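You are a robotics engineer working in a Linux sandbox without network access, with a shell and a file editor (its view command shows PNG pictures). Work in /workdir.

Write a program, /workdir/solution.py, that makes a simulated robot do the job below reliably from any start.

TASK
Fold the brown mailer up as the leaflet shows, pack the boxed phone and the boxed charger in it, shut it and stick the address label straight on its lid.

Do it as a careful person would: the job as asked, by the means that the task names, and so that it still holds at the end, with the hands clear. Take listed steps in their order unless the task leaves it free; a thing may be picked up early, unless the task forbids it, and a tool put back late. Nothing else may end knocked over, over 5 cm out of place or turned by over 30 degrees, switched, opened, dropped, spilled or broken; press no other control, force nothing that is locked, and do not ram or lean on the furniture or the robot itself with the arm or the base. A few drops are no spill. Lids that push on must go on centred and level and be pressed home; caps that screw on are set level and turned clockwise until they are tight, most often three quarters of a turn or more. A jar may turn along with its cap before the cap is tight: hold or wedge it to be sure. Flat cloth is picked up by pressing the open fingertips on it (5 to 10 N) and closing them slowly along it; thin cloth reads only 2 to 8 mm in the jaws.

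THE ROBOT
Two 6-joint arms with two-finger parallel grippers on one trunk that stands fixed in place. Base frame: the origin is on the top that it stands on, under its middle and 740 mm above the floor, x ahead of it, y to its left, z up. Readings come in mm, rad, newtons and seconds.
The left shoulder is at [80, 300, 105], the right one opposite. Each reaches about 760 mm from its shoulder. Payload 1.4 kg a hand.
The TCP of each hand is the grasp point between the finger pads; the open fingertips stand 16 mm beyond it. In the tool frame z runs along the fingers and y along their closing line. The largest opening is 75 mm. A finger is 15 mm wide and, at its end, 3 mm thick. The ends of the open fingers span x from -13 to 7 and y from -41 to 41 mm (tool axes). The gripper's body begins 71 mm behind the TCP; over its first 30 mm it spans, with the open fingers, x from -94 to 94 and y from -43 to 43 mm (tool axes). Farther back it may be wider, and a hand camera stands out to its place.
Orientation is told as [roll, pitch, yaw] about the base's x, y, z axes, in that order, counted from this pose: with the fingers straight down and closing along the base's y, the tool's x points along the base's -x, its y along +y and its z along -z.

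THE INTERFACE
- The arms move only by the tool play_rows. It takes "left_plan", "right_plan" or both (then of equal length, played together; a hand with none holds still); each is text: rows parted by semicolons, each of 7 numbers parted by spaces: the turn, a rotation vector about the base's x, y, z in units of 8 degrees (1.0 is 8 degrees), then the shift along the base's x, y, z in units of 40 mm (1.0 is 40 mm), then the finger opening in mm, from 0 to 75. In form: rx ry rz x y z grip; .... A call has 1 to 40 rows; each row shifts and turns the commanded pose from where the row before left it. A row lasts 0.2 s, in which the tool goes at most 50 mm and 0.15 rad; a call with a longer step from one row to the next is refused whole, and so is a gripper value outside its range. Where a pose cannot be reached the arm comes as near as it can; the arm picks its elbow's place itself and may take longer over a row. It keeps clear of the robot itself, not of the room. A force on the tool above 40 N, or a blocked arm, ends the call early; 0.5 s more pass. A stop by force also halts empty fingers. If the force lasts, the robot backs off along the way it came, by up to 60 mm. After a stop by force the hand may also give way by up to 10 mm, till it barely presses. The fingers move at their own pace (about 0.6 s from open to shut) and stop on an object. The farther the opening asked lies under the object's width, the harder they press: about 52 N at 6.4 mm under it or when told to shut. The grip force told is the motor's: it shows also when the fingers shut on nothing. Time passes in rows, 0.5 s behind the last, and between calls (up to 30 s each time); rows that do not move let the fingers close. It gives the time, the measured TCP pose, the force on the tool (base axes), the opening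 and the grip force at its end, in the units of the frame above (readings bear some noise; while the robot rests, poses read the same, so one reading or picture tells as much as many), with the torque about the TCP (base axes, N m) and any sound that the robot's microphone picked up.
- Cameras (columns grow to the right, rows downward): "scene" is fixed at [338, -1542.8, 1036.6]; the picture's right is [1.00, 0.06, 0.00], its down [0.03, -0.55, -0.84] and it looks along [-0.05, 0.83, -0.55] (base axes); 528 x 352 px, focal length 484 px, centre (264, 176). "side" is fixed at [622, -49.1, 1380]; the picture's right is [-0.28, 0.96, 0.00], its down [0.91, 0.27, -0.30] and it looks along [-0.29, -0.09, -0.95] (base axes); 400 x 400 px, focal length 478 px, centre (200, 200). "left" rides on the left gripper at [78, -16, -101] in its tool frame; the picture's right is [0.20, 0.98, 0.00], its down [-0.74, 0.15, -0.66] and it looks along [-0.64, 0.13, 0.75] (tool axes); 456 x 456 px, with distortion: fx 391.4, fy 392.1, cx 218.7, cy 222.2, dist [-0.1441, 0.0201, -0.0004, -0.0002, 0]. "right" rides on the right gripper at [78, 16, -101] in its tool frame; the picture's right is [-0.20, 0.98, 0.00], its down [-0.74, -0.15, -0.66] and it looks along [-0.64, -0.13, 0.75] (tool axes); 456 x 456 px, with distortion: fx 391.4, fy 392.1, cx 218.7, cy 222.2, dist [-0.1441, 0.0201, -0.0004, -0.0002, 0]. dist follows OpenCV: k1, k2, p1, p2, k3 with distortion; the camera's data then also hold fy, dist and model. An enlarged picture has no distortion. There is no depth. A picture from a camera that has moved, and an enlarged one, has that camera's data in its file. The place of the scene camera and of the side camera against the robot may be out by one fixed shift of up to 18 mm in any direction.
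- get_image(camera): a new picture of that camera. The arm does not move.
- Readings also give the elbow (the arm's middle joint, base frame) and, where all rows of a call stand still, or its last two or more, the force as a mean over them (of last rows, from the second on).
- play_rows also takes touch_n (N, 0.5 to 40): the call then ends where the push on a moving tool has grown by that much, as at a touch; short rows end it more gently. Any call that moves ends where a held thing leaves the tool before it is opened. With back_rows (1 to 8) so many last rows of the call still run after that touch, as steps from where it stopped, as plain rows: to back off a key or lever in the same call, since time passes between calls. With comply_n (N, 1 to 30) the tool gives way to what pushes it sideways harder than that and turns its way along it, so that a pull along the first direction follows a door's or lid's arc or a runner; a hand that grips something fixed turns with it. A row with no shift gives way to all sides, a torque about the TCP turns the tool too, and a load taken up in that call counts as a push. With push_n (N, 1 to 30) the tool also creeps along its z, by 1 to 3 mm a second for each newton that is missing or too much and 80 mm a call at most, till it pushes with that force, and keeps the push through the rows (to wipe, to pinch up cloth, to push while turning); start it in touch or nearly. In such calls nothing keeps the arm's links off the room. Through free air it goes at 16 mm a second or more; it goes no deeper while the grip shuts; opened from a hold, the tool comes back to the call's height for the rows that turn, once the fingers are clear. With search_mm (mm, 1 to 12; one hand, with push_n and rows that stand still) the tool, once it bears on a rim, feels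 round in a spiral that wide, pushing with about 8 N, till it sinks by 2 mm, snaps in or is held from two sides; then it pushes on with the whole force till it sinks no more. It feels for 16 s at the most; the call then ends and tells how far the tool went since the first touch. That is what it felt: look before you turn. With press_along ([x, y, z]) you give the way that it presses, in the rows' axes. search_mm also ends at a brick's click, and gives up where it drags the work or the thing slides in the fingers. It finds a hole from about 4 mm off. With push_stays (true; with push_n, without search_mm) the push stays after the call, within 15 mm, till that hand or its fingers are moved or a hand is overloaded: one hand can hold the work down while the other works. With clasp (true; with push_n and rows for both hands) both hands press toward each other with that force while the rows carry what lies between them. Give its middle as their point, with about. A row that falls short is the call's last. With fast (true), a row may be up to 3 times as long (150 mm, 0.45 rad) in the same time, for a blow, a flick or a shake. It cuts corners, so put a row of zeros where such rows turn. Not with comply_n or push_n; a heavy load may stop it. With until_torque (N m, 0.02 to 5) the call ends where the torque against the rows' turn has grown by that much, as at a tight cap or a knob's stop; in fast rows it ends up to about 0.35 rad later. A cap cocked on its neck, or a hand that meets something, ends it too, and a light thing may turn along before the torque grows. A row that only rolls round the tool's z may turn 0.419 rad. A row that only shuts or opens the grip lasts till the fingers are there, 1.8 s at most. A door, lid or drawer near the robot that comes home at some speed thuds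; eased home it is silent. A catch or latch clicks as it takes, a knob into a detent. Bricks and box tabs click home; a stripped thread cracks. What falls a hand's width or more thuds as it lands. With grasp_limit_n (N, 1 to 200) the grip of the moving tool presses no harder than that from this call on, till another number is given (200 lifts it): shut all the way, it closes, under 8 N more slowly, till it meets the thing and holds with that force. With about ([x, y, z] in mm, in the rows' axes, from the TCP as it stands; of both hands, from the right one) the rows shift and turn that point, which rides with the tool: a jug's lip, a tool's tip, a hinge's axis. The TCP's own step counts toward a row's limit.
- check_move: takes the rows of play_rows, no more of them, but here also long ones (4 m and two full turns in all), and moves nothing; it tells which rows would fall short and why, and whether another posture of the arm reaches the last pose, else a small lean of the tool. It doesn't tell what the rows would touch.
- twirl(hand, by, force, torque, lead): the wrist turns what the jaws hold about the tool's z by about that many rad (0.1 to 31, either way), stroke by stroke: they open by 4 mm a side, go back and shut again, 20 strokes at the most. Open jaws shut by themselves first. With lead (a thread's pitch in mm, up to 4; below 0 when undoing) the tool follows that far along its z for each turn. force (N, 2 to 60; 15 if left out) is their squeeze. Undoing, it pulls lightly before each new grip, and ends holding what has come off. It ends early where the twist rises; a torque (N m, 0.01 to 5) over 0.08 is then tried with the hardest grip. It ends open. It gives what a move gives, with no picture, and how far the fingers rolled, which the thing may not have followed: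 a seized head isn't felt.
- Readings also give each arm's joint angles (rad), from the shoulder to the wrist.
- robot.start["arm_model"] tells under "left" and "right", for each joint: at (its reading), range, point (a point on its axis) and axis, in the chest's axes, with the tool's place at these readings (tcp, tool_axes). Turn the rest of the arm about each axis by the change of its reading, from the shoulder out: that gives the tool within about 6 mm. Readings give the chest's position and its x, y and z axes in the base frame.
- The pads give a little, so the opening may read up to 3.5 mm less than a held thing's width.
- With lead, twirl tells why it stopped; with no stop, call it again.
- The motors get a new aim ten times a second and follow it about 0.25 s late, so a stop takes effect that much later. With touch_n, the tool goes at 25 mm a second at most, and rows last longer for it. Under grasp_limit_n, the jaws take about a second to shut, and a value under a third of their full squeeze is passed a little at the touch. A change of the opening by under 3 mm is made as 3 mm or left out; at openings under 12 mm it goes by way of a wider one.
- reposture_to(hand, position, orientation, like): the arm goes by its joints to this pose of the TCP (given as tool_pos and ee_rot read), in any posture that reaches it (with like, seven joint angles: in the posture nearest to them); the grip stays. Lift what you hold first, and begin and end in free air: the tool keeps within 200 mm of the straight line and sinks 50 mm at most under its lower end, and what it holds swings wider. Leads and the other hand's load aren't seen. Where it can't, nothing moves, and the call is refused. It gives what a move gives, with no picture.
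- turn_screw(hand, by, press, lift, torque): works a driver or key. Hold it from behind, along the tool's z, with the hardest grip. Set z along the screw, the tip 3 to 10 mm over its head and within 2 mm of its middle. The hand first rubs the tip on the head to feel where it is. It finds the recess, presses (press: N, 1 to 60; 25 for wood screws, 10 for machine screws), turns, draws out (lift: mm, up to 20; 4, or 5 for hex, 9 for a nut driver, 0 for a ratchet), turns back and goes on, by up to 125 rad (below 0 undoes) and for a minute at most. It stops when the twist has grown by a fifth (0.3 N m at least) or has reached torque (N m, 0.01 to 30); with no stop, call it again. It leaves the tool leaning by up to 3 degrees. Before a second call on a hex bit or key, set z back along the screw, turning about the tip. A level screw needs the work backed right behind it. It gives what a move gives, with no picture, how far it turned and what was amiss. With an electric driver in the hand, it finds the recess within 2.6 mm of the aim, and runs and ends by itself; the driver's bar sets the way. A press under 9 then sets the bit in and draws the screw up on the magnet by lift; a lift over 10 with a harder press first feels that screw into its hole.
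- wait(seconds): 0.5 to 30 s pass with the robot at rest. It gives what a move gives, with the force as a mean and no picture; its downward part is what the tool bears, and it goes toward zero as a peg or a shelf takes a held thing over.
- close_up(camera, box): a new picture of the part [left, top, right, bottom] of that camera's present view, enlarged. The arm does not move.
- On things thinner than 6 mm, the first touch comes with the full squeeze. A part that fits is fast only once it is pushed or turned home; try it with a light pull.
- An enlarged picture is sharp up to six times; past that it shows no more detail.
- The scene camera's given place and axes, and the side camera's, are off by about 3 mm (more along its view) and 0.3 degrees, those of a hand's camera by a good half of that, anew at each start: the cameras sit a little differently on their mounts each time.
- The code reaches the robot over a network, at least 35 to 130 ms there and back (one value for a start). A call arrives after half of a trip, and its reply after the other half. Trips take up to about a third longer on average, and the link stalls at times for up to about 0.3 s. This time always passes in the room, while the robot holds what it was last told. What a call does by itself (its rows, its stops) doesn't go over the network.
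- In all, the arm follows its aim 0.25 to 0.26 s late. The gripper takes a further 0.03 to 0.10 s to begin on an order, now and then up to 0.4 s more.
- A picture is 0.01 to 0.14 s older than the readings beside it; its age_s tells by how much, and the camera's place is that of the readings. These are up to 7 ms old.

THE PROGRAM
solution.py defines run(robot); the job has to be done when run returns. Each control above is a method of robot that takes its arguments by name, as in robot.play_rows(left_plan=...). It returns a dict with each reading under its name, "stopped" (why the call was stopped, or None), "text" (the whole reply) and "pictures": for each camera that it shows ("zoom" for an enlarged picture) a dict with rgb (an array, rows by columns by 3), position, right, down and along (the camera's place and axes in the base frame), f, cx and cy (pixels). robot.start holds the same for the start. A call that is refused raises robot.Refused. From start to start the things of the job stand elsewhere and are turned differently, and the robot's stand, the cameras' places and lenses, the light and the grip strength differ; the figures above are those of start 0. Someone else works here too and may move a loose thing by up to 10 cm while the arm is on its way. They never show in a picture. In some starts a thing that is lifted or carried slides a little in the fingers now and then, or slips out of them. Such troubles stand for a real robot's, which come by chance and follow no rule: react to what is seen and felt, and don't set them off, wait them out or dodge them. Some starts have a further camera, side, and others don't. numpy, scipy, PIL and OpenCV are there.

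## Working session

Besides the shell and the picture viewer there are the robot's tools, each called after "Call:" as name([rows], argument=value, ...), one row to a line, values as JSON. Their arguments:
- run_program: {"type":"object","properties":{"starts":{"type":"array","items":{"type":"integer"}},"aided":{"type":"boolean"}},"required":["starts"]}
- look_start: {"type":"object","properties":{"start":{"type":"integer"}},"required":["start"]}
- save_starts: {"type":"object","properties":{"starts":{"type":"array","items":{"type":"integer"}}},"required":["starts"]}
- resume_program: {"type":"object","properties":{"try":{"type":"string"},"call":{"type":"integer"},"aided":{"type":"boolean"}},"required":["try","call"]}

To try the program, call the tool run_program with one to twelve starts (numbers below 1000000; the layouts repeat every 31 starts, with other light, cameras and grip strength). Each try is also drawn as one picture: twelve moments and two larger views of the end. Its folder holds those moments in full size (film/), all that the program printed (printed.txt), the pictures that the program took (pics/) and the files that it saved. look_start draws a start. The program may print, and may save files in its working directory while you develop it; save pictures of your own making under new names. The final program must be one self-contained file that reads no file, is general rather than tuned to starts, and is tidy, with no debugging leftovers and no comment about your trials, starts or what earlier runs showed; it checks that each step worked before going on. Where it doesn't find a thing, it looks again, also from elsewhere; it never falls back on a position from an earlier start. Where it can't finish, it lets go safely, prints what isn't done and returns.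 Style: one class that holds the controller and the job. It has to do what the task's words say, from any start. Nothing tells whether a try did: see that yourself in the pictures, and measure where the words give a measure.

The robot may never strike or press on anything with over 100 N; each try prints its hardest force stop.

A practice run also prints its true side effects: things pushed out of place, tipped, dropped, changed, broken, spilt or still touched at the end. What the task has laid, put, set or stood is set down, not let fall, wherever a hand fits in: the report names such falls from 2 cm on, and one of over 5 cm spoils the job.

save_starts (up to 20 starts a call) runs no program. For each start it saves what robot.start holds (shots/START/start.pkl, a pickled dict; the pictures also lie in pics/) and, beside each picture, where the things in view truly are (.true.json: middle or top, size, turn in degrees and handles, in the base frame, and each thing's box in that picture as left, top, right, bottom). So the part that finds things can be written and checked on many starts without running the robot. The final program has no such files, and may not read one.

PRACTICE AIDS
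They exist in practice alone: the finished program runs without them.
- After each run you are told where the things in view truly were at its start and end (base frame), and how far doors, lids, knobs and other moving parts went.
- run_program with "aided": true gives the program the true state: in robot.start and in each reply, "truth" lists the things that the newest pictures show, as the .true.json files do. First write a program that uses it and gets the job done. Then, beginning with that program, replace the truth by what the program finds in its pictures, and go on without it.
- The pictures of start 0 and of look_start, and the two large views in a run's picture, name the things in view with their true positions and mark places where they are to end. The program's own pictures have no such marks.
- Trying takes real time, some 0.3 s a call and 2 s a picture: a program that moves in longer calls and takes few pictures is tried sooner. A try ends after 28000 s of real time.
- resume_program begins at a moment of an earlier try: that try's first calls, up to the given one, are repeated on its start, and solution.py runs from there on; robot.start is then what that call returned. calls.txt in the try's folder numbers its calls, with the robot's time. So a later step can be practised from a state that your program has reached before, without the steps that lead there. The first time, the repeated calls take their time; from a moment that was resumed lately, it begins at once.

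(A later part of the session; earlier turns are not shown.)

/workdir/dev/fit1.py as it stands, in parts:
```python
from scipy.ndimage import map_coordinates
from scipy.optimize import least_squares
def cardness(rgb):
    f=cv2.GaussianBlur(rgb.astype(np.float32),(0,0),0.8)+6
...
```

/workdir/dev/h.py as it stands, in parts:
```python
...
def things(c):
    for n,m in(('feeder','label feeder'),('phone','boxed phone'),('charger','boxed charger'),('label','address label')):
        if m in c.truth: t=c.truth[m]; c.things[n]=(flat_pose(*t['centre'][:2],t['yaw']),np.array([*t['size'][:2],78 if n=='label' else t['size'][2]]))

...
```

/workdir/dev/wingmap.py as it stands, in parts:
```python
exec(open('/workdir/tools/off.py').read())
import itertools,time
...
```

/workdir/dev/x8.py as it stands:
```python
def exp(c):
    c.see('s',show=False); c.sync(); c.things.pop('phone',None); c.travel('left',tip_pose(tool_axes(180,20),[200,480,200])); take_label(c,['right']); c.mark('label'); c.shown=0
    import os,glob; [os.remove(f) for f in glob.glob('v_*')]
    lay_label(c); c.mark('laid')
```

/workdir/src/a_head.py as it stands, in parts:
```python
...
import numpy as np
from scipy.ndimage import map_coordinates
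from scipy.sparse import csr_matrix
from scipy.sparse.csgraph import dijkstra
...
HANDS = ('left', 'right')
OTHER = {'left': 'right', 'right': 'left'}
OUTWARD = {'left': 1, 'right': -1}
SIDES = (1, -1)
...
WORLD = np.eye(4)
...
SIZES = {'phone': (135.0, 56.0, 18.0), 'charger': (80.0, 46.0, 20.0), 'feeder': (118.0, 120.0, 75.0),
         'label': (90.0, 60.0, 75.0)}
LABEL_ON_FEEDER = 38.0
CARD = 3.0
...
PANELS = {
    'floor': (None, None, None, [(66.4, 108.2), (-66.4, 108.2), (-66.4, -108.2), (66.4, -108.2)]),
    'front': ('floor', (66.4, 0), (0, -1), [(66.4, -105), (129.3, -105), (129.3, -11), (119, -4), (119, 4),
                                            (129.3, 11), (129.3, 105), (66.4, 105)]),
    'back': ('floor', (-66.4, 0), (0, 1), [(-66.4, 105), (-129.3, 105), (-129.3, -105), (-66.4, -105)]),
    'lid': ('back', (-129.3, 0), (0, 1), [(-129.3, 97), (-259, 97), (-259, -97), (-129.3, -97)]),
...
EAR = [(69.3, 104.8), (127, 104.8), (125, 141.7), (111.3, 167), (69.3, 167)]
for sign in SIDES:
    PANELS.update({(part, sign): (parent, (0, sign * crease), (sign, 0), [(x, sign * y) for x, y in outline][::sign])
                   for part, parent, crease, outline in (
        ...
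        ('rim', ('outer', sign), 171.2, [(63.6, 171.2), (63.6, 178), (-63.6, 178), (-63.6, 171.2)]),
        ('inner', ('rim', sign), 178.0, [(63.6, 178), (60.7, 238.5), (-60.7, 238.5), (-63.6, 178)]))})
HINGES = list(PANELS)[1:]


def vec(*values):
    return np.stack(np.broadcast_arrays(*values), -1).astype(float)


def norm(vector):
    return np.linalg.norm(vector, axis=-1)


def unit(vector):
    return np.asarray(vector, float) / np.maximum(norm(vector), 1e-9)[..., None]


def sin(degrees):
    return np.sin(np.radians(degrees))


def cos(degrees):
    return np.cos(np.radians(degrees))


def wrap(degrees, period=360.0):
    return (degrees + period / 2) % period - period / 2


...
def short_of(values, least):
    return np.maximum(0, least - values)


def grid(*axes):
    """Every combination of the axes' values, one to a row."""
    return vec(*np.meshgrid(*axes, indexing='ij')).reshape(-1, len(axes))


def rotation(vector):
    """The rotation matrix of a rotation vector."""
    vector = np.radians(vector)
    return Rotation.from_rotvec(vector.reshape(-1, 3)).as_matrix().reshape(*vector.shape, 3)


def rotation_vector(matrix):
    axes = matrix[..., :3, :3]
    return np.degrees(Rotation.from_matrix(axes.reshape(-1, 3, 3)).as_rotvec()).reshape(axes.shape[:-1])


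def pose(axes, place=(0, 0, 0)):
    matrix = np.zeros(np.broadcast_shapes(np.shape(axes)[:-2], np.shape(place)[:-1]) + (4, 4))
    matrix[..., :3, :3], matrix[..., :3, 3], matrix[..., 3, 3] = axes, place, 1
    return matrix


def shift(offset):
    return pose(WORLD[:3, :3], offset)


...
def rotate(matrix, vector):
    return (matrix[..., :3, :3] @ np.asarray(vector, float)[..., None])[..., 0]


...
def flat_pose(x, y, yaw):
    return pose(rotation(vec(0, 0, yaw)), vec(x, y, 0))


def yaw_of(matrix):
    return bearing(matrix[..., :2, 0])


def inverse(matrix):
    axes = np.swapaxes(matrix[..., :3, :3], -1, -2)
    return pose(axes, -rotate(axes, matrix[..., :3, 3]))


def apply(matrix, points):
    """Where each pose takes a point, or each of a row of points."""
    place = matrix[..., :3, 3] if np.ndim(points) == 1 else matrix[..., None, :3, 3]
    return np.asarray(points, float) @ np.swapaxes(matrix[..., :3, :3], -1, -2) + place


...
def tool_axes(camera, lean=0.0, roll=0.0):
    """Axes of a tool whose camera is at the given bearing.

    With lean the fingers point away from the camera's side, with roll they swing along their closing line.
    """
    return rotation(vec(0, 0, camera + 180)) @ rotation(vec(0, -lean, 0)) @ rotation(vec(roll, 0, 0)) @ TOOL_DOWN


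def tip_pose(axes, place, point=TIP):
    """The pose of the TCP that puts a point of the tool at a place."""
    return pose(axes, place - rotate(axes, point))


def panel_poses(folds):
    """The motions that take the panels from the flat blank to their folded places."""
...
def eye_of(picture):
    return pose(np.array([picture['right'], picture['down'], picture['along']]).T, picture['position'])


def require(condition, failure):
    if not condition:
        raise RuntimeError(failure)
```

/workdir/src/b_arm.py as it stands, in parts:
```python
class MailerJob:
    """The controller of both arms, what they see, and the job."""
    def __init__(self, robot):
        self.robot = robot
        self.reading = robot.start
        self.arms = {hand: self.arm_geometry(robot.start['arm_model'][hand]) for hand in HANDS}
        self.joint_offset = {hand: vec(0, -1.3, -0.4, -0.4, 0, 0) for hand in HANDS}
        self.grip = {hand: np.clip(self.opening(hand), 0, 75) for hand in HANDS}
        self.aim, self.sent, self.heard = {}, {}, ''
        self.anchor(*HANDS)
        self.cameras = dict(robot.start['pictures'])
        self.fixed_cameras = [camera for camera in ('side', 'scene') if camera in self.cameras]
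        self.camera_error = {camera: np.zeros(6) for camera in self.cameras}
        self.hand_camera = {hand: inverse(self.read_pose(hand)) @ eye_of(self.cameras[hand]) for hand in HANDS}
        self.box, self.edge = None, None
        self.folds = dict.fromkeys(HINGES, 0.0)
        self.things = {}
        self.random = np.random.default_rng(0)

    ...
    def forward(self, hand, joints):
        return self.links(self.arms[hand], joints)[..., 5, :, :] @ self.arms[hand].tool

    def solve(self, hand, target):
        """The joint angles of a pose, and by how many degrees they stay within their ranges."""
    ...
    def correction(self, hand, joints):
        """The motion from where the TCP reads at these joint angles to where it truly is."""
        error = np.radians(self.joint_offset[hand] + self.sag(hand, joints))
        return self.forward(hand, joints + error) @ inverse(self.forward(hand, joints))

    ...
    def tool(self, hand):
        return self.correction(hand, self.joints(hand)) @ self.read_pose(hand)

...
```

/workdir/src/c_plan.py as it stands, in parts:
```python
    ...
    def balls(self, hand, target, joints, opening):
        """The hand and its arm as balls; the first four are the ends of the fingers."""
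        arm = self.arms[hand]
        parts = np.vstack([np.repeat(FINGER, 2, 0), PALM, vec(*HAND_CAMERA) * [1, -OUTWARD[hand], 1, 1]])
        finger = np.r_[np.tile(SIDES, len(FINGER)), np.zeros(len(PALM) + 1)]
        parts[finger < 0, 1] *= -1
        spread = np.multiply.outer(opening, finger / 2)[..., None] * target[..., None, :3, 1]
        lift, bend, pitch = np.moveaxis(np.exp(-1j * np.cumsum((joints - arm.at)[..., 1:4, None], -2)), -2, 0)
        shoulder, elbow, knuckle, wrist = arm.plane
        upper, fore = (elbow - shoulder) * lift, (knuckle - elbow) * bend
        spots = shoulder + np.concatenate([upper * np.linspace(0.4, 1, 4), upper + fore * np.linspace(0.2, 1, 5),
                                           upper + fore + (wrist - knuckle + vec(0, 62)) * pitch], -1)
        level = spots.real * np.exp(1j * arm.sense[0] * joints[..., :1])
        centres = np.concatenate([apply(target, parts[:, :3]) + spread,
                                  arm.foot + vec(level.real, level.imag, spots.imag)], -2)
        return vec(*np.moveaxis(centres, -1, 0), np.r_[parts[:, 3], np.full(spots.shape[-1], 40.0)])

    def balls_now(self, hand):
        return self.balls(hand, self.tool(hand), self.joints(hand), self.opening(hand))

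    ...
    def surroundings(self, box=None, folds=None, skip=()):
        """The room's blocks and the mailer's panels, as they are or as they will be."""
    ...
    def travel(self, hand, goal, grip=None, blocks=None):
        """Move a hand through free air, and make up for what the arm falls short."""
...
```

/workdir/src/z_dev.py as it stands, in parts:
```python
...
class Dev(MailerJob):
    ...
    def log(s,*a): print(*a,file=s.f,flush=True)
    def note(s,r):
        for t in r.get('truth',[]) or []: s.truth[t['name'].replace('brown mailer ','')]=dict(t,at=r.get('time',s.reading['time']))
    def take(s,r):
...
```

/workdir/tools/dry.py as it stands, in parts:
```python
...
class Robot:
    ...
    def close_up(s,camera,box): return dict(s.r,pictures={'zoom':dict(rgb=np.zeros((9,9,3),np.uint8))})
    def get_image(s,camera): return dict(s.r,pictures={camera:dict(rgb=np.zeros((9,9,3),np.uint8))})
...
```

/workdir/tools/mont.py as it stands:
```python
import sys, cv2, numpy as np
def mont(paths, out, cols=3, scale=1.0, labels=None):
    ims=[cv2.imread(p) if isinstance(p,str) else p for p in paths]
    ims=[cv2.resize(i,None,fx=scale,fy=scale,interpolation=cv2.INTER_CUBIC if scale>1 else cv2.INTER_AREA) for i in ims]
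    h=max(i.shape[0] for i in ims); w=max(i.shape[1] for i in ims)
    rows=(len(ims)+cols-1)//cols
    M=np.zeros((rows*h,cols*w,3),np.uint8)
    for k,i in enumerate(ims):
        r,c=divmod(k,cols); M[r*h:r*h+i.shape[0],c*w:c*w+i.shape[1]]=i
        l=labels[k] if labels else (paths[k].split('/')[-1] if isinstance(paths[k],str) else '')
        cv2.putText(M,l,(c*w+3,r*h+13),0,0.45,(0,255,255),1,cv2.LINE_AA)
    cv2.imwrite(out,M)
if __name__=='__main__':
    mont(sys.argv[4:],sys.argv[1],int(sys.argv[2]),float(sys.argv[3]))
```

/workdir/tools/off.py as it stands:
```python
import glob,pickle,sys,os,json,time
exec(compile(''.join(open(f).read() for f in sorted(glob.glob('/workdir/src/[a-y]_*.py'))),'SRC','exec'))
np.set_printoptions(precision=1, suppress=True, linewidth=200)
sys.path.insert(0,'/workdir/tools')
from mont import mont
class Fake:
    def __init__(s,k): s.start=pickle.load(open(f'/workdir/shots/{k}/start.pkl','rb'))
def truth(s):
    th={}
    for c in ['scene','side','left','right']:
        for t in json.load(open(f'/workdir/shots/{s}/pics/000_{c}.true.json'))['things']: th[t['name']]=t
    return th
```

```bash
cd /workdir && python3 - <<'E'
s=open('/workdir/src/a_head.py').read()
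s=s.replace("""        ('inner', ('rim', sign), 178.0, [(63.6, 178), (60.7, 238.5), (-60.7, 238.5), (-63.6, 178)]))})
HINGES = list(PANELS)[1:]
""","""        ('inner', ('rim', sign), 178.0, [(63.6, 178), *INNER_END, *[(-x, y) for x, y in INNER_END[::-1]],
                                         (-63.6, 178)]))})
HINGES = list(PANELS)[1:]
SLOTS = [[(x, y), (x, y + 4.7), (x + 28, y + 4.7), (x + 28, y)] for x in (-49, 21) for y in (-104, 99.3)]

# Steps of colour across an edge, as weights of the logarithms of red, green and blue that make them about one.
BRIGHT = np.full(3, 1 / 3)
BROWN = np.array([1.5, -1.0, -0.5]) / 0.2
TEAL = np.array([-1.0, 1.0, 0.0]) / 0.3
BLUE = np.array([-1.0, 0.0, 1.0]) / 0.6
CREAM = BRIGHT / 0.6 + np.array([0.5, 0.5, -1.0]) / 0.25
# The top of each thing: lines with its inside to their left, and the step of colour across them.
LOOKS = {
    'phone': [([(-42, -28), (67.5, -28), (67.5, 28), (-42, 28)], BRIGHT / 0.4),
              ([(-42, 28), (-67.5, 28), (-67.5, -28), (-42, -28), (-42, 28)], TEAL)],
    'charger': [([(40, -23), (40, 23), (-40, 23), (-40, -23), (40, -23)], BLUE)],
    'label': [([(15, 30), (-45, 30), (-45, -30), (15, -30)], BRIGHT / 0.9),
              ([(25, -30), (45, -30), (45, 30), (25, 30)], BRIGHT / 0.45),
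              ([(0, 60), (-97, 60), (-97, -60), (0, -60)], -BRIGHT / 0.6)]}
""")
s=s.replace("for sign in SIDES:\n","INNER_END = [(60.7, 238.5), (47, 238.5), (46, 241.5), (24, 241.5), (23, 238.5)]\nfor sign in SIDES:\n")
s=s.replace("from scipy.ndimage import map_coordinates\n","from scipy.optimize import least_squares\n")
s+='''

def six_numbers(matrix):
    return np.r_[rotation_vector(matrix), matrix[:3, 3]]


def from_six(numbers):
    return pose(rotation(numbers[:3]), numbers[3:])


def along_lines(corners, spacing):
    """Evenly spaced points on a chain of lines, and the lines' directions there."""
    corners = vec(*np.transpose(corners), 0)
    pairs = [(a + (b - a) * (k + 0.5) / count, unit(b - a)) for a, b in zip(corners, corners[1:])
             for count in [int(round(norm(b - a) / spacing))] for k in range(count)]
    return np.swapaxes(pairs, 0, 1)


def hidden(eye, rays, balls):
    """Whether each ray from an eye meets a ball."""
    distance = norm(balls[..., :3] - eye)
    width = np.where(distance > 1.5 * balls[..., 3], (balls[..., 3] + 5) / distance, 0)
    return (unit(balls[..., :3] - eye) @ unit(rays).T > np.sqrt(short_of(width ** 2, 1))[..., None]).any(-2)
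'''
open('/workdir/src/a_head.py','w').write(s)
s=open('/workdir/src/b_arm.py').read()
s=s.replace("        self.box, self.edge = None, None\n","        self.sheet = self.flat_sheet()\n        self.box, self.edge = None, None\n")
open('/workdir/src/b_arm.py','w').write(s)
E
cat > src/d_see.py <<'E'

    # ---------------------------------------------------------------- pictures

    def view(self, camera, picture):
        """A picture as the logarithms of its colours, at twice its size and blank where the robot is in the way."""
        rgb, focal, centre = picture['rgb'], vec(picture['f'], picture.get('fy', picture['f'])), vec(picture['cx'], picture['cy'])
        if 'dist' in picture:
            lens = np.array([[focal[0], 0, centre[0]], [0, focal[1], centre[1]], [0, 0, 1]])
            rgb = cv2.undistort(rgb, lens, np.array(picture['dist'], float))
        colour = cv2.resize(np.log(cv2.GaussianBlur(rgb.astype(np.float32), (0, 0), 0.7) + 6), None, fx=2, fy=2)
        view = Record(camera=camera, colour=colour, focal=2 * focal, centre=2 * centre, given=eye_of(picture),
                      joints=self.joints(camera) if camera in HANDS else None)
        view.eye = self.eye(view)
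        pixels = grid(*[np.arange(4, size, 8) for size in colour.shape[:2]])[:, ::-1]
        rays = rotate(view.eye, vec(*((pixels - view.centre) / view.focal).T, 1))
        stands = [(0, 0, z, 50 if z < 100 else 25) for z in range(0, 900, 30)]
        stands += [(*self.arms[hand].foot[:2], z, 42) for hand in HANDS for z in (10, 60, 110)]
        robot = hidden(view.eye[:3, 3], rays, np.vstack([stands, *map(self.balls_now, HANDS)]))
        robot = robot.reshape(len(range(4, len(colour), 8)), -1).astype(np.uint8)
        colour[cv2.resize(robot, colour.shape[1::-1], interpolation=cv2.INTER_NEAREST) > 0] = np.nan
        colour[[0, -1]] = colour[:, [0, -1]] = np.nan
        return view

    def eye(self, view):
        """Where the camera of a view truly stood."""
        eye = view.given @ from_six(self.camera_error[view.camera])
        return eye if view.joints is None else self.correction(view.camera, view.joints) @ eye

    def snap(self, camera):
        return self.view(camera, self.robot.get_image(camera=camera)['pictures'][camera])

    def zoom(self, camera, points, margin=30.0):
        """An enlarged view of some points by a fixed camera."""
        picture = self.cameras[camera]
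        size = np.array(picture['rgb'].shape[1::-1])
        local = apply(inverse(eye_of(picture)), points)
        pixels = picture['f'] * local[:, :2] / local[:, 2:] + (picture['cx'], picture['cy'])
        share = ((np.ptp(pixels, axis=0) / 2 + picture['f'] * margin / local[:, 2].mean()) / size).max()
        half = size * np.clip(share, 1 / 12, 1 / 2)
        middle = np.clip((pixels.min(0) + pixels.max(0)) / 2, half, size - half)
        reply = self.robot.close_up(camera=camera, box=[int(k) for k in (*middle - half, *middle + half)])
        return self.view(camera, reply['pictures']['zoom'])

    def clear_view(self, points, hands=HANDS):
        """Take the hands to where they hide the least of some points from the fixed cameras."""
        eyes = [eye_of(self.cameras[camera])[:3, 3] for camera in self.fixed_cameras]
        for hand in hands:
            heading, radius, height = grid(np.arange(-10, 100, 15) * OUTWARD[hand], (190, 260, 330), (170, 240)).T
            places = self.arms[hand].foot + vec(radius * cos(heading), radius * sin(heading), height)
            poses = np.array([self.tool(hand), *tip_pose(tool_axes(heading + 180, (radius + height - 380) / 7), places)])
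            joints = self.solve(hand, poses)[0]
            balls = self.balls(hand, poses, joints, self.grip[hand])
            shade = [hidden(eye, points - eye, balls).mean(-1) for eye in eyes]
            trouble = self.trouble(hand, poses, self.surroundings(), self.grip[hand], self.balls_now(OTHER[hand]), 12)
            best = np.argmin(np.dot((20, 10)[:len(eyes)], shade) + norm(joints - joints[0]) / 2 + trouble / 20)
            if best:
                self.travel(hand, poses[best])

    # ---------------------------------------------------------------- outlines

    @staticmethod
    def flat_sheet():
        """Points on the edges of all panels, and a map of which panel lies at each half millimetre of the blank."""
        chart, edges = np.full((1300, 1300), 255, np.uint8), []
        outlines = [(k, k, panel[3]) for k, panel in enumerate(PANELS.values())] + [(0, 255, slot) for slot in SLOTS]
        for panel, paint, corners in outlines:
            cv2.fillPoly(chart, [np.int32(2 * np.array(corners)[:, ::-1] + 650)], paint)
            edges += [(*point, *way, panel) for point, way in zip(*along_lines([*corners, corners[0]], 5))]
        edges = np.array(edges)
        return Record(chart=chart, points=edges[:, :3], ways=edges[:, 3:6], panel=edges[:, 6].astype(int))

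    def mailer_points(self, box=None, folds=None):
        panels = np.array(list(panel_poses({**self.folds, **(folds or {})}).values()))[self.sheet.panel]
        return apply(self.box if box is None else box, rotate(panels, self.sheet.points) + panels[:, :3, 3])

    def mailer_outline(self, view, box, folds):
        """The edges of the faces that a camera sees, with their insides to the left."""
        sheet, eye = self.sheet, view.eye[:3, 3]
        panels = box @ np.array(list(panel_poses(folds).values()))
        eyes = apply(inverse(panels), eye)
        facing = np.sign(eyes[sheet.panel, 2])
        own = panels[sheet.panel]
        points = rotate(own, sheet.points + vec(0, 0, CARD * (facing > 0))) + own[:, :3, 3]
        ways, sight = rotate(own, sheet.ways) * facing[:, None], unit(points - eye)

        def depths(probes):
            """How far behind each probe every panel lies in the line of sight; infinite where it does not."""
            rays = apply(inverse(panels), probes) - eyes[:, None]
            part = (CARD / 2 - eyes[:, None, 2]) / (rays[..., 2] + 1e-9)
            x, y = np.moveaxis(np.clip(2 * (eyes[:, None] + part[..., None] * rays) + 650, 0, 1299).astype(int), -1, 0)[:2]
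            return np.where(sheet.chart[x, y] == np.arange(len(panels))[:, None], (part - 1) * norm(probes - eye), np.inf)

        across = unit(np.cross(sight, ways))
        within, beyond = depths(points - 1.5 * across), depths(points + 3 * across).min(0)
        within[sheet.panel, np.arange(len(points))] = np.inf
        seen = (within.min(0) > -1) & (beyond > 8)
        return Record(points=points, ways=ways, seen=seen, tint=BROWN * np.isinf(beyond)[:, None],
                      shade=np.isfinite(beyond) / 0.3)

    @staticmethod
    def thing_outline(name, frame, spacing=5.0):
        lines = [(*point, *way, *tint) for corners, tint in LOOKS[name]
                 for point, way in zip(*along_lines(corners, spacing))]
        points, ways, tint = np.split(np.array(lines), 3, 1)
        return Record(points=apply(frame, points + vec(0, 0, SIZES[name][2])), ways=rotate(frame, ways), tint=tint,
                      seen=np.ones(len(lines), bool), shade=np.zeros(len(lines)))

    @staticmethod
    def edge_outline(x):
        points, ways = along_lines([(x, -650), (x, 550)], 8)
        return Record(points=points, ways=ways, tint=np.tile(CREAM, (len(points), 1)), seen=np.ones(len(points), bool),
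                      shade=np.zeros(len(points)))

    # ---------------------------------------------------------------- matching outlines to pictures

    @staticmethod
    def project(view, points):
        local = apply(inverse(view.eye), points)
        scale = view.focal / np.maximum(local[..., 2:], 1)
        return scale * local[..., :2] + view.centre, scale

    def contrast(self, view, outline, offsets, span, motion=WORLD):
        """How well the colours step across an outline shifted outward by each offset; NaN where it isn't seen.

        Also returns the outline's pixels and the pixel step of one millimetre outward.
        """
        points = apply(motion, outline.points)
        pixels, scale = self.project(view, points)
        ahead = unit(self.project(view, apply(motion, outline.points + outline.ways))[0] - pixels)
        outward = scale * vec(-ahead[..., 1], ahead[..., 0])
        colours = []
        for side in (-span, span):
            spots = pixels[..., None, :] + outward[..., None, :] * np.add(offsets, side)[:, None]
            spots = np.clip(spots, 0, np.subtract(view.colour.shape[1::-1], 1)).astype(int)
            colours.append(view.colour[spots[..., 1], spots[..., 0]])
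        step = colours[0] - colours[1]
        strength = (step * outline.tint[:, None]).sum(-1) + outline.shade[:, None] * abs(step @ BRIGHT)
        return np.where(outline.seen[:, None], strength, np.nan), pixels, outward

    def support(self, views, outline, slack=2.0):
        """The contrast, from 0 to 1, at each point of an outline that one of the views shows."""
        offsets = np.linspace(-slack, slack, 5)
        found = np.concatenate([self.contrast(view, outline(view), offsets, 2.0)[0].max(1) for view in views])
        return np.clip(found[np.isfinite(found)], 0, 1)

    def search(self, views, outline, motions, span):
        """The motion that takes an outline to where the views show it best."""
        scores = np.zeros(len(motions))
        for view in views:
            edges = outline(view)
            few = np.flatnonzero(edges.seen & (edges.shade == 0))
            edges = Record(**{key: part[few[::1 + len(few) // 60]] for key, part in vars(edges).items()})
            for first in range(0, len(motions), 2000):
                strength = self.contrast(view, edges, [0], span, motions[first:first + 2000])[0]
                scores[first:first + 2000] += np.nansum(np.clip(strength, -0.5, 1) - 0.2, (1, 2))
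        return motions[scores.argmax()]

    def fit(self, views, outline, spread, reaches):
        """The change, of about the given spread, that lays `outline(view, change)` on the edges in the views.

        Also returns how much the edges tell about it, as the inverse of its covariance.
        """
        change, prior = np.zeros(len(spread)), np.diag(np.asarray(spread, float) ** -2)
        for reach in reaches:
            slopes, misses, weights = [], [], []
            offsets = np.linspace(-reach, reach, 1 + 2 * min(30, int(2 * reach)))
            for view in views:
                strength, pixels, outward = self.contrast(view, outline(view, change), offsets, max(1.5, reach / 8))
                best = (np.nan_to_num(strength) * np.exp(-0.5 * (offsets / reach) ** 2)).argmax(1)
                peak = strength[np.arange(len(best)), best]
                found = (peak > 0.35) & (np.isfinite(strength).mean(1) > 0.6)
                moved = [self.project(view, outline(view, change + 0.2 * way).points)[0] for way in np.eye(len(change))]
                slopes.append((((moved - pixels) * outward).sum(-1) / 0.2 / (outward ** 2).sum(-1).clip(1e-9)).T[found])
                misses.append(offsets[best][found])
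                weights.append(np.minimum(peak[found], 1))
            slope, miss, weight = map(np.concatenate, (slopes, misses, weights))
            step = np.zeros(len(change))
            for width in np.geomspace(reach, max(1, reach / 5), 6):
                trust = weight / (1 + ((miss - slope @ step) / width) ** 2) / max(2, reach / 2) ** 2
                information = slope.T @ (slope * trust[:, None])
                step = np.linalg.solve(information + prior, slope.T @ (trust * miss) - prior @ change)
            change = change + step
        return change, information
E
cat > src/e_find.py <<'E'

    # ---------------------------------------------------------------- finding things

    def find_blank(self, view):
        """Take the flat blank to be where a view shows it, and return whether it does."""
        self.box = flat_pose(250, 0, 0)
        for xs, ys, yaws, span in ((range(-120, 140, 20), range(-480, 500, 20), range(0, 360, 8), 16),
                                   (range(-18, 19, 6), range(-18, 19, 6), range(-8, 9, 2), 6)):
            motions = self.box @ flat_pose(*grid(xs, ys, yaws).T) @ inverse(self.box)
            self.box = self.search([view], lambda _: self.mailer_outline(view, self.box, {}), motions, span) @ self.box
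        support = self.support([view], lambda _: self.mailer_outline(view, self.box, {}), 6)
        return len(support) > 100 and support.mean() > 0.5

    def sight(self, view, reaches):
        """The mailer's pose in a camera's frame, and the weights that its six numbers deserve."""
        seen = inverse(view.eye) @ self.box
        spread = (3, 3, 3, 12, 12, 12) if view.camera in HANDS else (0.4, 0.4, 1, 12, 12, 12)
        change, information = self.fit(
            [view], lambda _, change: self.mailer_outline(view, view.eye @ from_six(change) @ seen, self.folds),
            spread, reaches)
        seen = from_six(change) @ seen
        support = self.support([view], lambda _: self.mailer_outline(view, view.eye @ seen, self.folds))
        doubt = np.linalg.inv(information + 1e-4 * np.eye(6)) + np.diag(np.repeat((0.1, 0.6), 3) ** 2)
        return seen, np.linalg.cholesky(np.linalg.inv(doubt)).T * (len(support) > 40 and support.mean() > 0.6)

    def calibrate(self, views, reaches):
        """Find the joints' offsets, the cameras' errors and the mailer's pose that agree best with the views."""
        sights = [self.sight(view, reaches) for view in views]
        box, cameras = self.box, list(self.camera_error)

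        def misses(numbers):
            self.box = box @ flat_pose(*numbers[:3])
            parts = numbers[3:].reshape(-1, 6)
            self.joint_offset, self.camera_error = dict(zip(HANDS, parts)), dict(zip(cameras, parts[2:]))
            shifts = [rotate(eye_of(self.cameras[name]), self.camera_error[name][3:]) for name in self.fixed_cameras]
            seen = [weights @ six_numbers(inverse(self.eye(view)) @ self.box @ inverse(place))
                    for view, (place, weights) in zip(views, sights)]
            spreads = [(0.2, 0.2, 0.2, 1.5, 1.5, 1.5) if name in HANDS else (0.3, 0.3, 0.3, 12, 12, 12) for name in cameras]
            return np.concatenate([*[miss / (1 + miss @ miss / 20) ** 0.25 for miss in seen], np.ravel(parts[:2]) / 1.5,
                                   np.ravel(parts[2:] / spreads), (shifts[0] - shifts[-1]) / 5, numbers[:3] / 100])

        start = np.concatenate([(0, 0, 0), *self.joint_offset.values(), *self.camera_error.values()])
        misses(least_squares(misses, start, max_nfev=8).x)
        for view in views:
            view.eye = self.eye(view)
        return [view for view, (_, weights) in zip(views, sights) if weights.any()]

    def viewpoints(self, hand, points, count):
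        """Unlike postures high over the table, in which a hand's camera sees many of some points."""
        low, high = self.arms[hand].range
        joints = self.random.uniform(np.maximum(low + 0.2, (-1.3, -9, 0, -9, 0.6, -9)),
                                     np.minimum(high - 0.2, (1.3, 9, 9, 9, 2.5, 9)), (30000, 6))
        poses = self.forward(hand, joints)
        local = apply(inverse(poses @ self.hand_camera[hand]), points)
        x, y = np.moveaxis(local[..., :2] / np.maximum(local[..., 2:], 1), -1, 0)
        worth = ((abs(x) < 0.52) & (y > -0.52) & (y < 0.35) & (local[..., 2] < 600)).mean(1)
        best = np.argsort(-worth * (poses[:, 2, 3] > 130) * (poses[:, 2, 3] < 330) * (poses[:, 2, 2] < -0.5))[:600]
        best = best[self.trouble(hand, poses[best], self.surroundings(), 0, self.balls_now(OTHER[hand]), 12) == 0]
        chosen, unlike = [], np.full(len(best), 3.0)
        for _ in range(count):
            chosen.append(best[np.argmax(worth[best] * unlike)])
            unlike = np.minimum(unlike, norm((joints[best] - joints[chosen[-1]]) * (2, 2, 2, 1, 1.5, 0.5)))
        return poses[sorted(chosen, key=lambda k: joints[k, 5])]

    def find_edge(self, views):
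        rough = self.search(views, lambda _: self.edge_outline(0), shift(vec(np.arange(250, 600, 4), 0, 0)), 6)[0, 3]
        self.edge = rough + self.fit(views, lambda _, change: self.edge_outline(rough + change[0]), [10], (8, 4))[0][0]

    def find_thing(self, name, views, near=None):
        """Look for a thing on the whole table, or near a pose. Returns whether the views show it."""
        frame = WORLD if near is None else near
        sweeps = [(range(40, int(self.edge) + 40, 12), range(-850, 620, 12), range(0, 360, 18), 9) if near is None else
                  (range(-130, 131, 10), range(-130, 131, 10), range(0, 360, 12), 8),
                  (range(-12, 13, 3), range(-12, 13, 3), range(-16, 17, 4), 4)]
        for xs, ys, yaws, span in sweeps:
            motions = frame @ flat_pose(*grid(xs, ys, yaws).T) @ inverse(frame)
            frame = self.search(views, lambda _: self.thing_outline(name, frame, 16), motions, span) @ frame
        frame = frame @ flat_pose(*self.fit(
            views, lambda _, change: self.thing_outline(name, frame @ flat_pose(*change)), (6, 6, 6), (6, 3))[0])
        support = self.support(views, lambda _: self.thing_outline(name, frame), 3)
        found = len(support) > 30 and support.mean() > 0.5
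        if found:
            self.things[name] = frame
            if name == 'label':
                self.things['feeder'] = frame @ shift((-LABEL_ON_FEEDER, 0, 0))
        return found

    def survey(self):
        """Find the blank, learn the arms' and the cameras' errors from it, and find the table's edge and the things."""
        views = [self.view(camera, picture) for camera, picture in self.cameras.items()]
        require(any(self.find_blank(view) for view in views if view.camera not in HANDS), 'the mailer was not found')
        points = self.mailer_points()[::6]
        self.clear_view(points)
        close = [self.zoom(camera, points) for camera in self.fixed_cameras]
        for hand in HANDS:
            for viewpoint in self.viewpoints(hand, points, 6):
                self.travel(hand, viewpoint, 0)
                close.append(self.snap(hand))
            self.clear_view(points, [hand])
        self.calibrate(close, (30, 20, 12, 6, 3))
        self.calibrate(close, (10, 5, 3))
        views += [self.snap(camera) for camera in self.fixed_cameras]
        for view in views:
            view.eye = self.eye(view)
        self.find_edge(views + close)
        for name in LOOKS:
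            self.find_thing(name, [view for view in views if view.camera not in HANDS])
E
cat > /tmp/t.py <<'E'
exec(open('/workdir/tools/off.py').read())
def draw(c,v,o,span=2):
    im=np.nan_to_num(np.exp(v.colour)-6,nan=60).clip(0,255).astype(np.uint8)[:,:,::-1].copy()
    st,px,_=c.contrast(v,o,np.linspace(-2,2,5),span); st=st.max(1)
    for p,s,sh in zip(px,st,o.shade):
        if np.isfinite(s): cv2.circle(im,tuple(p.astype(int)),2,((255,255,0) if sh else (0,255,0)) if s>0.5 else (0,0,255),-1)
    return im
ims=[]
for k in map(int,sys.argv[1:]):
    c=MailerJob(Fake(k)); th=truth(k); m=th['brown mailer']; out=[]
    for cam in('side','scene'):
        t=time.time(); v=c.view(cam,c.cameras[cam]); ok=c.find_blank(v); su=c.support([v],lambda _:c.mailer_outline(v,c.box,{}),6)
        out.append(f"{cam} {ok} {np.r_[c.box[:2,3]-m['centre'][:2],wrap(yaw_of(c.box)-m['yaw']+90)]} n{len(su)} s{su.mean():.2f} {time.time()-t:.1f}s")
        if k<2: ims.append(draw(c,v,c.mailer_outline(v,c.box,{})))
    print(k,*out)
    if k<2: v=c.view('left',c.cameras['left']); ims.append(draw(c,v,c.edge_outline(410)))
if ims: mont(ims,'/workdir/view/a.png',3,0.55)
E
python3 /tmp/t.py 0 1 2 3 4 5 6 7
```

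```text
0 side False [-3. 11.  0.] n353 s0.48 0.7s scene False [ 5.2 16.2  0. ] n249 s0.34 0.6s
1 side False [3. 6. 1.] n328 s0.40 0.7s scene False [-3.  0. -1.] n256 s0.41 0.5s
2 side False [ 0.3 -5.4 -1. ] n270 s0.38 0.6s scene False [-4.2 -6.9 -1. ] n298 s0.45 0.6s
3 side False [-4.9 -7.   1. ] n311 s0.46 0.7s scene False [-3.  -5.9 -1. ] n364 s0.33 0.4s
4 side False [  1. -13.  -1.] n385 s0.43 0.4s scene False [ 7. -7.  1.] n283 s0.43 0.5s
5 side False [ 5.3  2.7 -0. ] n340 s0.45 0.5s scene False [ 3.9  6.2 -0. ] n220 s0.35 0.4s
6 side False [-4.7 -7.2  1. ] n330 s0.38 0.6s scene False [-5.5 -6.2  1. ] n335 s0.35 0.7s
7 side False [-8.2  2.4  1. ] n321 s0.40 0.8s scene False [-18.  16.  -3.] n159 s0.34 0.5s
```

View /workdir/view/a.png

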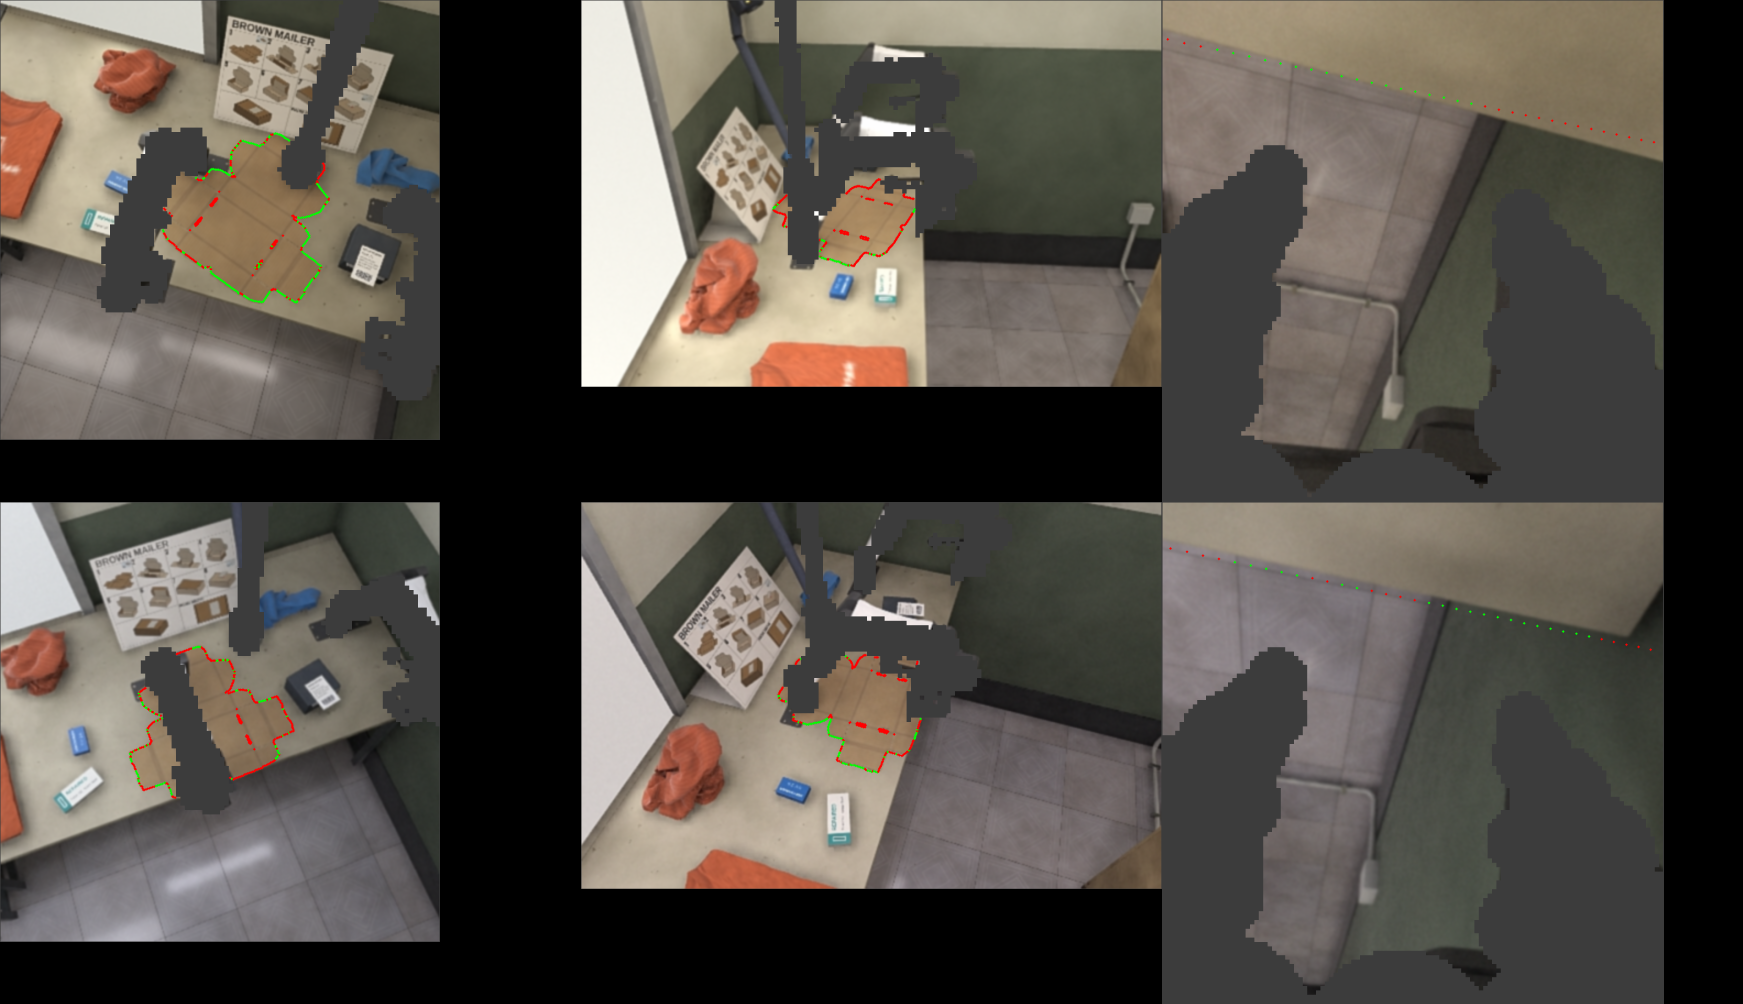

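```bash
cd /workdir && python3 - <<'E'
s=open('/workdir/src/d_see.py').read()
s=s.replace("""        colours = []
        for side in (-span, span):
            spots = pixels[..., None, :] + outward[..., None, :] * np.add(offsets, side)[:, None]
""","""        colours = []
        for side in (-1, 1):
            spots = pixels[..., None, :] + outward[..., None, :] * (
                np.array(offsets)[:, None] + side * np.maximum(span, 3 / scale[..., None, :1]))
""")
s=s.replace("stands = [(0, 0, z, 50 if z < 100 else 25)","stands = [(-z / 4, 0, z, 50 if z < 60 else 25)")
open('/workdir/src/d_see.py','w').write(s)
s=open('/workdir/src/c_plan.py').read()
s=s.replace("upper + fore * np.linspace(0.2, 1, 5),","upper + fore * np.linspace(0.06 + 0.2j, 1, 6),")
open('/workdir/src/c_plan.py','w').write(s)
s=open('/tmp/t.py').read()
s=s.replace("    if k<2: v=c.view('left',c.cameras['left']); ims.append(draw(c,v,c.edge_outline(410)))\n","""    vs=[c.view(cam,c.cameras[cam]) for cam in('side',)]; t=time.time(); c.find_edge(vs); out=[round(c.edge)]
    for n,tn in(('phone','boxed phone'),('charger','boxed charger'),('label','address label')):
        ok=c.find_thing(n,vs); T=th.get(tn)
        if ok and T: F=c.things[n]; su=c.support(vs,lambda _:c.thing_outline(n,F),3); out.append(f"{n} {np.r_[F[:2,3]-T['centre'][:2],wrap(yaw_of(F)-T['yaw']+90*(n=='label'),360 if n!='charger' else 180)]} n{len(su)} s{su.mean():.2f}")
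        else: out.append(f'{n} {ok} {bool(T)}')
    print('  ',*out,f'{time.time()-t:.0f}s')
""").replace("k<2:","k in(0,13):")
open('/tmp/t.py','w').write(s)
E
python3 /tmp/t.py 0 2 4 6 8 10 12 13 14 16 18 20 > /tmp/o1 & python3 /tmp/t.py 1 3 5 7 9 11 15 17 19 21 > /tmp/o2; wait; cat /tmp/o1 /tmp/o2
```

```text
0 side True [-3. 11.  0.] n347 s0.84 0.6s scene True [ 6.1 20.9  0. ] n233 s0.69 0.6s
   417 phone [0.2 8.5 2.3] n54 s0.96 charger False True label [-1.5 11.7 -0.5] n118 s0.74 2s
2 side True [ 0.3 -5.4 -1. ] n267 s0.78 0.6s scene True [-4.2 -6.9 -1. ] n296 s0.75 0.8s
   418 phone [ 3.3 -7.4  0.3] n87 s0.85 charger False True label [ 3.7 -2.6 -0.8] n118 s0.79 2s
4 side True [  1. -13.  -1.] n383 s0.80 0.7s scene True [ 7. -7.  1.] n293 s0.76 0.7s
   418 phone [ -0.2 -16.   -0.2] n61 s0.91 charger [ -0.1 -13.1   0.4] n50 s0.99 label [ 1.4 -9.   0.1] n48 s0.77 2s
6 side True [-4.7 -7.2  1. ] n330 s0.79 0.6s scene True [-5.5 -6.2  1. ] n304 s0.69 0.7s
   366 phone [ -1.  -10.4  -0.3] n87 s0.88 charger [ 1.3 -6.6  0.7] n50 s0.99 label [-0.  -6.5 -0.2] n118 s0.84 2s
8 side True [-9.  1. -1.] n323 s0.84 0.6s scene True [-6.6  6.5  1. ] n218 s0.72 1.0s
   407 phone [-7.7  0.4  0.6] n87 s0.93 charger [-5.2  1.7  0.3] n50 s0.99 label [-10.1   4.3   0.3] n118 s0.87 2s
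10 side True [-5.   5.1  0. ] n301 s0.87 0.7s scene True [-1.5 12.4  0. ] n183 s0.73 0.6s
   409 phone [-7.6  5.4 -0.4] n87 s0.94 charger [-4.4  5.9  0.1] n50 s0.99 label [-6.2  7.3 -1.1] n110 s0.72 2s
12 side True [-12.1   2.8   0. ] n275 s0.79 0.5s scene True [-13.4  16.2   0. ] n264 s0.75 0.5s
   406 phone [-9.7 -2.1 -0.7] n80 s0.87 charger [-7.6  1.  -0.8] n50 s0.91 label [-11.3   5.6   0.9] n118 s0.76 2s
13 side True [-12.   3.   0.] n393 s0.78 1.0s scene True [-12. -11.   0.] n332 s0.81 0.7s
   402 phone [-13.6  -0.   -0.6] n44 s0.97 charger [-12.2   0.2  -0. ] n50 s0.95 label [-31.2  13.3  86.9] n65 s0.74 2s
14 side True [-8.8 -1.1  0. ] n360 s0.87 0.5s scene True [-7.2  7.1  0. ] n255 s0.78 0.5s
   406 phone [-10.2  -2.3  -0.3] n87 s0.94 charger [-8.9 -1.1 -1.4] n50 s0.99 label [-13.5   1.6   0.6] n112 s0.73 2s
16 side True [  5. -11.   0.] n333 s0.85 0.8s scene True [-1. -5.  0.] n260 s0.72 0.7s
   420 phone [  4.6 -15.8  -0.4] n87 s0.87 charger [  3.7 -10.7   2.2] n49 s0.98 label [ 3.1 -7.3  0.8] n118 s0.80 2s
18 side True [ 8.3 -4.2  0. ] n316 s0.82 0.6s scene True [-10.  10.   0.] n334 s0.73 0.5s
   425 phone [10.4 -9.2 -0.1] n71 s0.88 charger [11.2 -7.   7.2] n38 s0.97 label [ 8.8 -1.9  0.9] n118 s0.81 2s
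20 side True [-6.1  6.8  2. ] n306 s0.83 0.6s scene True [-15.   0.   2.] n185 s0.73 0.6s
   410 phone [-5.6  0.   0.1] n87 s0.95 charger [-5.8  2.5  0.6] n50 s0.99 label [-7.1  3.4  2.4] n118 s0.80 2s
1 side True [3. 6. 1.] n323 s0.81 0.6s scene True [-3.  0. -1.] n266 s0.75 0.5s
   422 phone [3.2 3.7 0.3] n87 s0.92 charger [4.3 4.5 2.3] n50 s0.93 label [2.  9.3 1.1] n118 s0.80 2s
3 side True [-4.9 -7.   1. ] n314 s0.83 0.6s scene True [-3.  -5.9 -1. ] n355 s0.68 0.6s
   410 phone [ -6.1 -10.9   0.8] n87 s0.93 charger [-4.7 -7.7  0.6] n50 s0.96 label [-6.6 -5.8 -0.8] n118 s0.82 2s
5 side True [ 5.3  2.7 -0. ] n338 s0.85 0.5s scene True [ 3.9  6.2 -0. ] n207 s0.77 0.5s
   423 phone [ 5.8 -4.6  0.2] n87 s0.96 charger [ 5.8 -3.3 -0.5] n42 s0.92 label [ 7.9  1.6 -1.3] n118 s0.86 2s
7 side True [-8.2  2.4  1. ] n332 s0.79 0.6s scene True [-23.1  19.2  -1. ] n158 s0.65 0.6s
   406 phone [-9.6 -3.9 -1.3] n87 s0.86 charger [-8.5  0.4  1. ] n47 s0.94 label [-9.1  2.4  0.5] n118 s0.83 3s
9 side True [-12.5  -7.7  -1. ] n317 s0.84 0.6s scene True [-21. -11.  -1.] n144 s0.77 0.7s
   405 phone [-10.3  -9.9  -0.9] n87 s0.89 charger False True label [-11.4  -4.4   0.7] n118 s0.82 2s
11 side True [ 1. -6.  0.] n327 s0.86 1.1s scene True [1. 2. 0.] n377 s0.79 0.9s
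   419 phone [ 0.  -8.5  1.1] n87 s0.88 charger [ 3.3 -6.   0.3] n50 s0.98 label [ 2.8 -3.4  0.6] n118 s0.82 2s
15 side True [ 5.3 -7.9 -0. ] n288 s0.76 0.6s scene True [-7.9 -2.8 -0. ] n200 s0.70 0.8s
   374 phone [  6.2 -11.4   0.3] n85 s0.82 charger [11.9 -3.3 -0.3] n50 s0.80 label [ 6.2 -7.1  0.9] n118 s0.76 2s
17 side True [-7.  -7.3 -1. ] n309 s0.80 0.8s scene True [-7.9 -2.6  1. ] n246 s0.70 0.7s
   410 phone [-4.7 -4.5 -0.1] n87 s0.87 charger False True label [-6.1 -2.1 -0.5] n118 s0.82 2s
19 side True [-5.4  5.6  0. ] n329 s0.84 0.6s scene True [-13.9  -4.    0. ] n375 s0.80 0.5s
   410 phone [ -48.8  731.4 -165.8] n85 s0.60 charger [-7.4  3.8 -0.9] n38 s0.99 label [-5.7  9.4 -0.9] n109 s0.70 2s
21 side True [ 6.5  4.4 -1. ] n407 s0.77 0.7s scene True [ 8.9 -1.  -1. ] n261 s0.83 0.9s
   421 phone [  51.2  713.9 -160.9] n50 s0.81 charger [  61.  -380.5   -4.1] n31 s0.66 label [ 5.1  5.9 -0.8] n86 s0.69 2s
```

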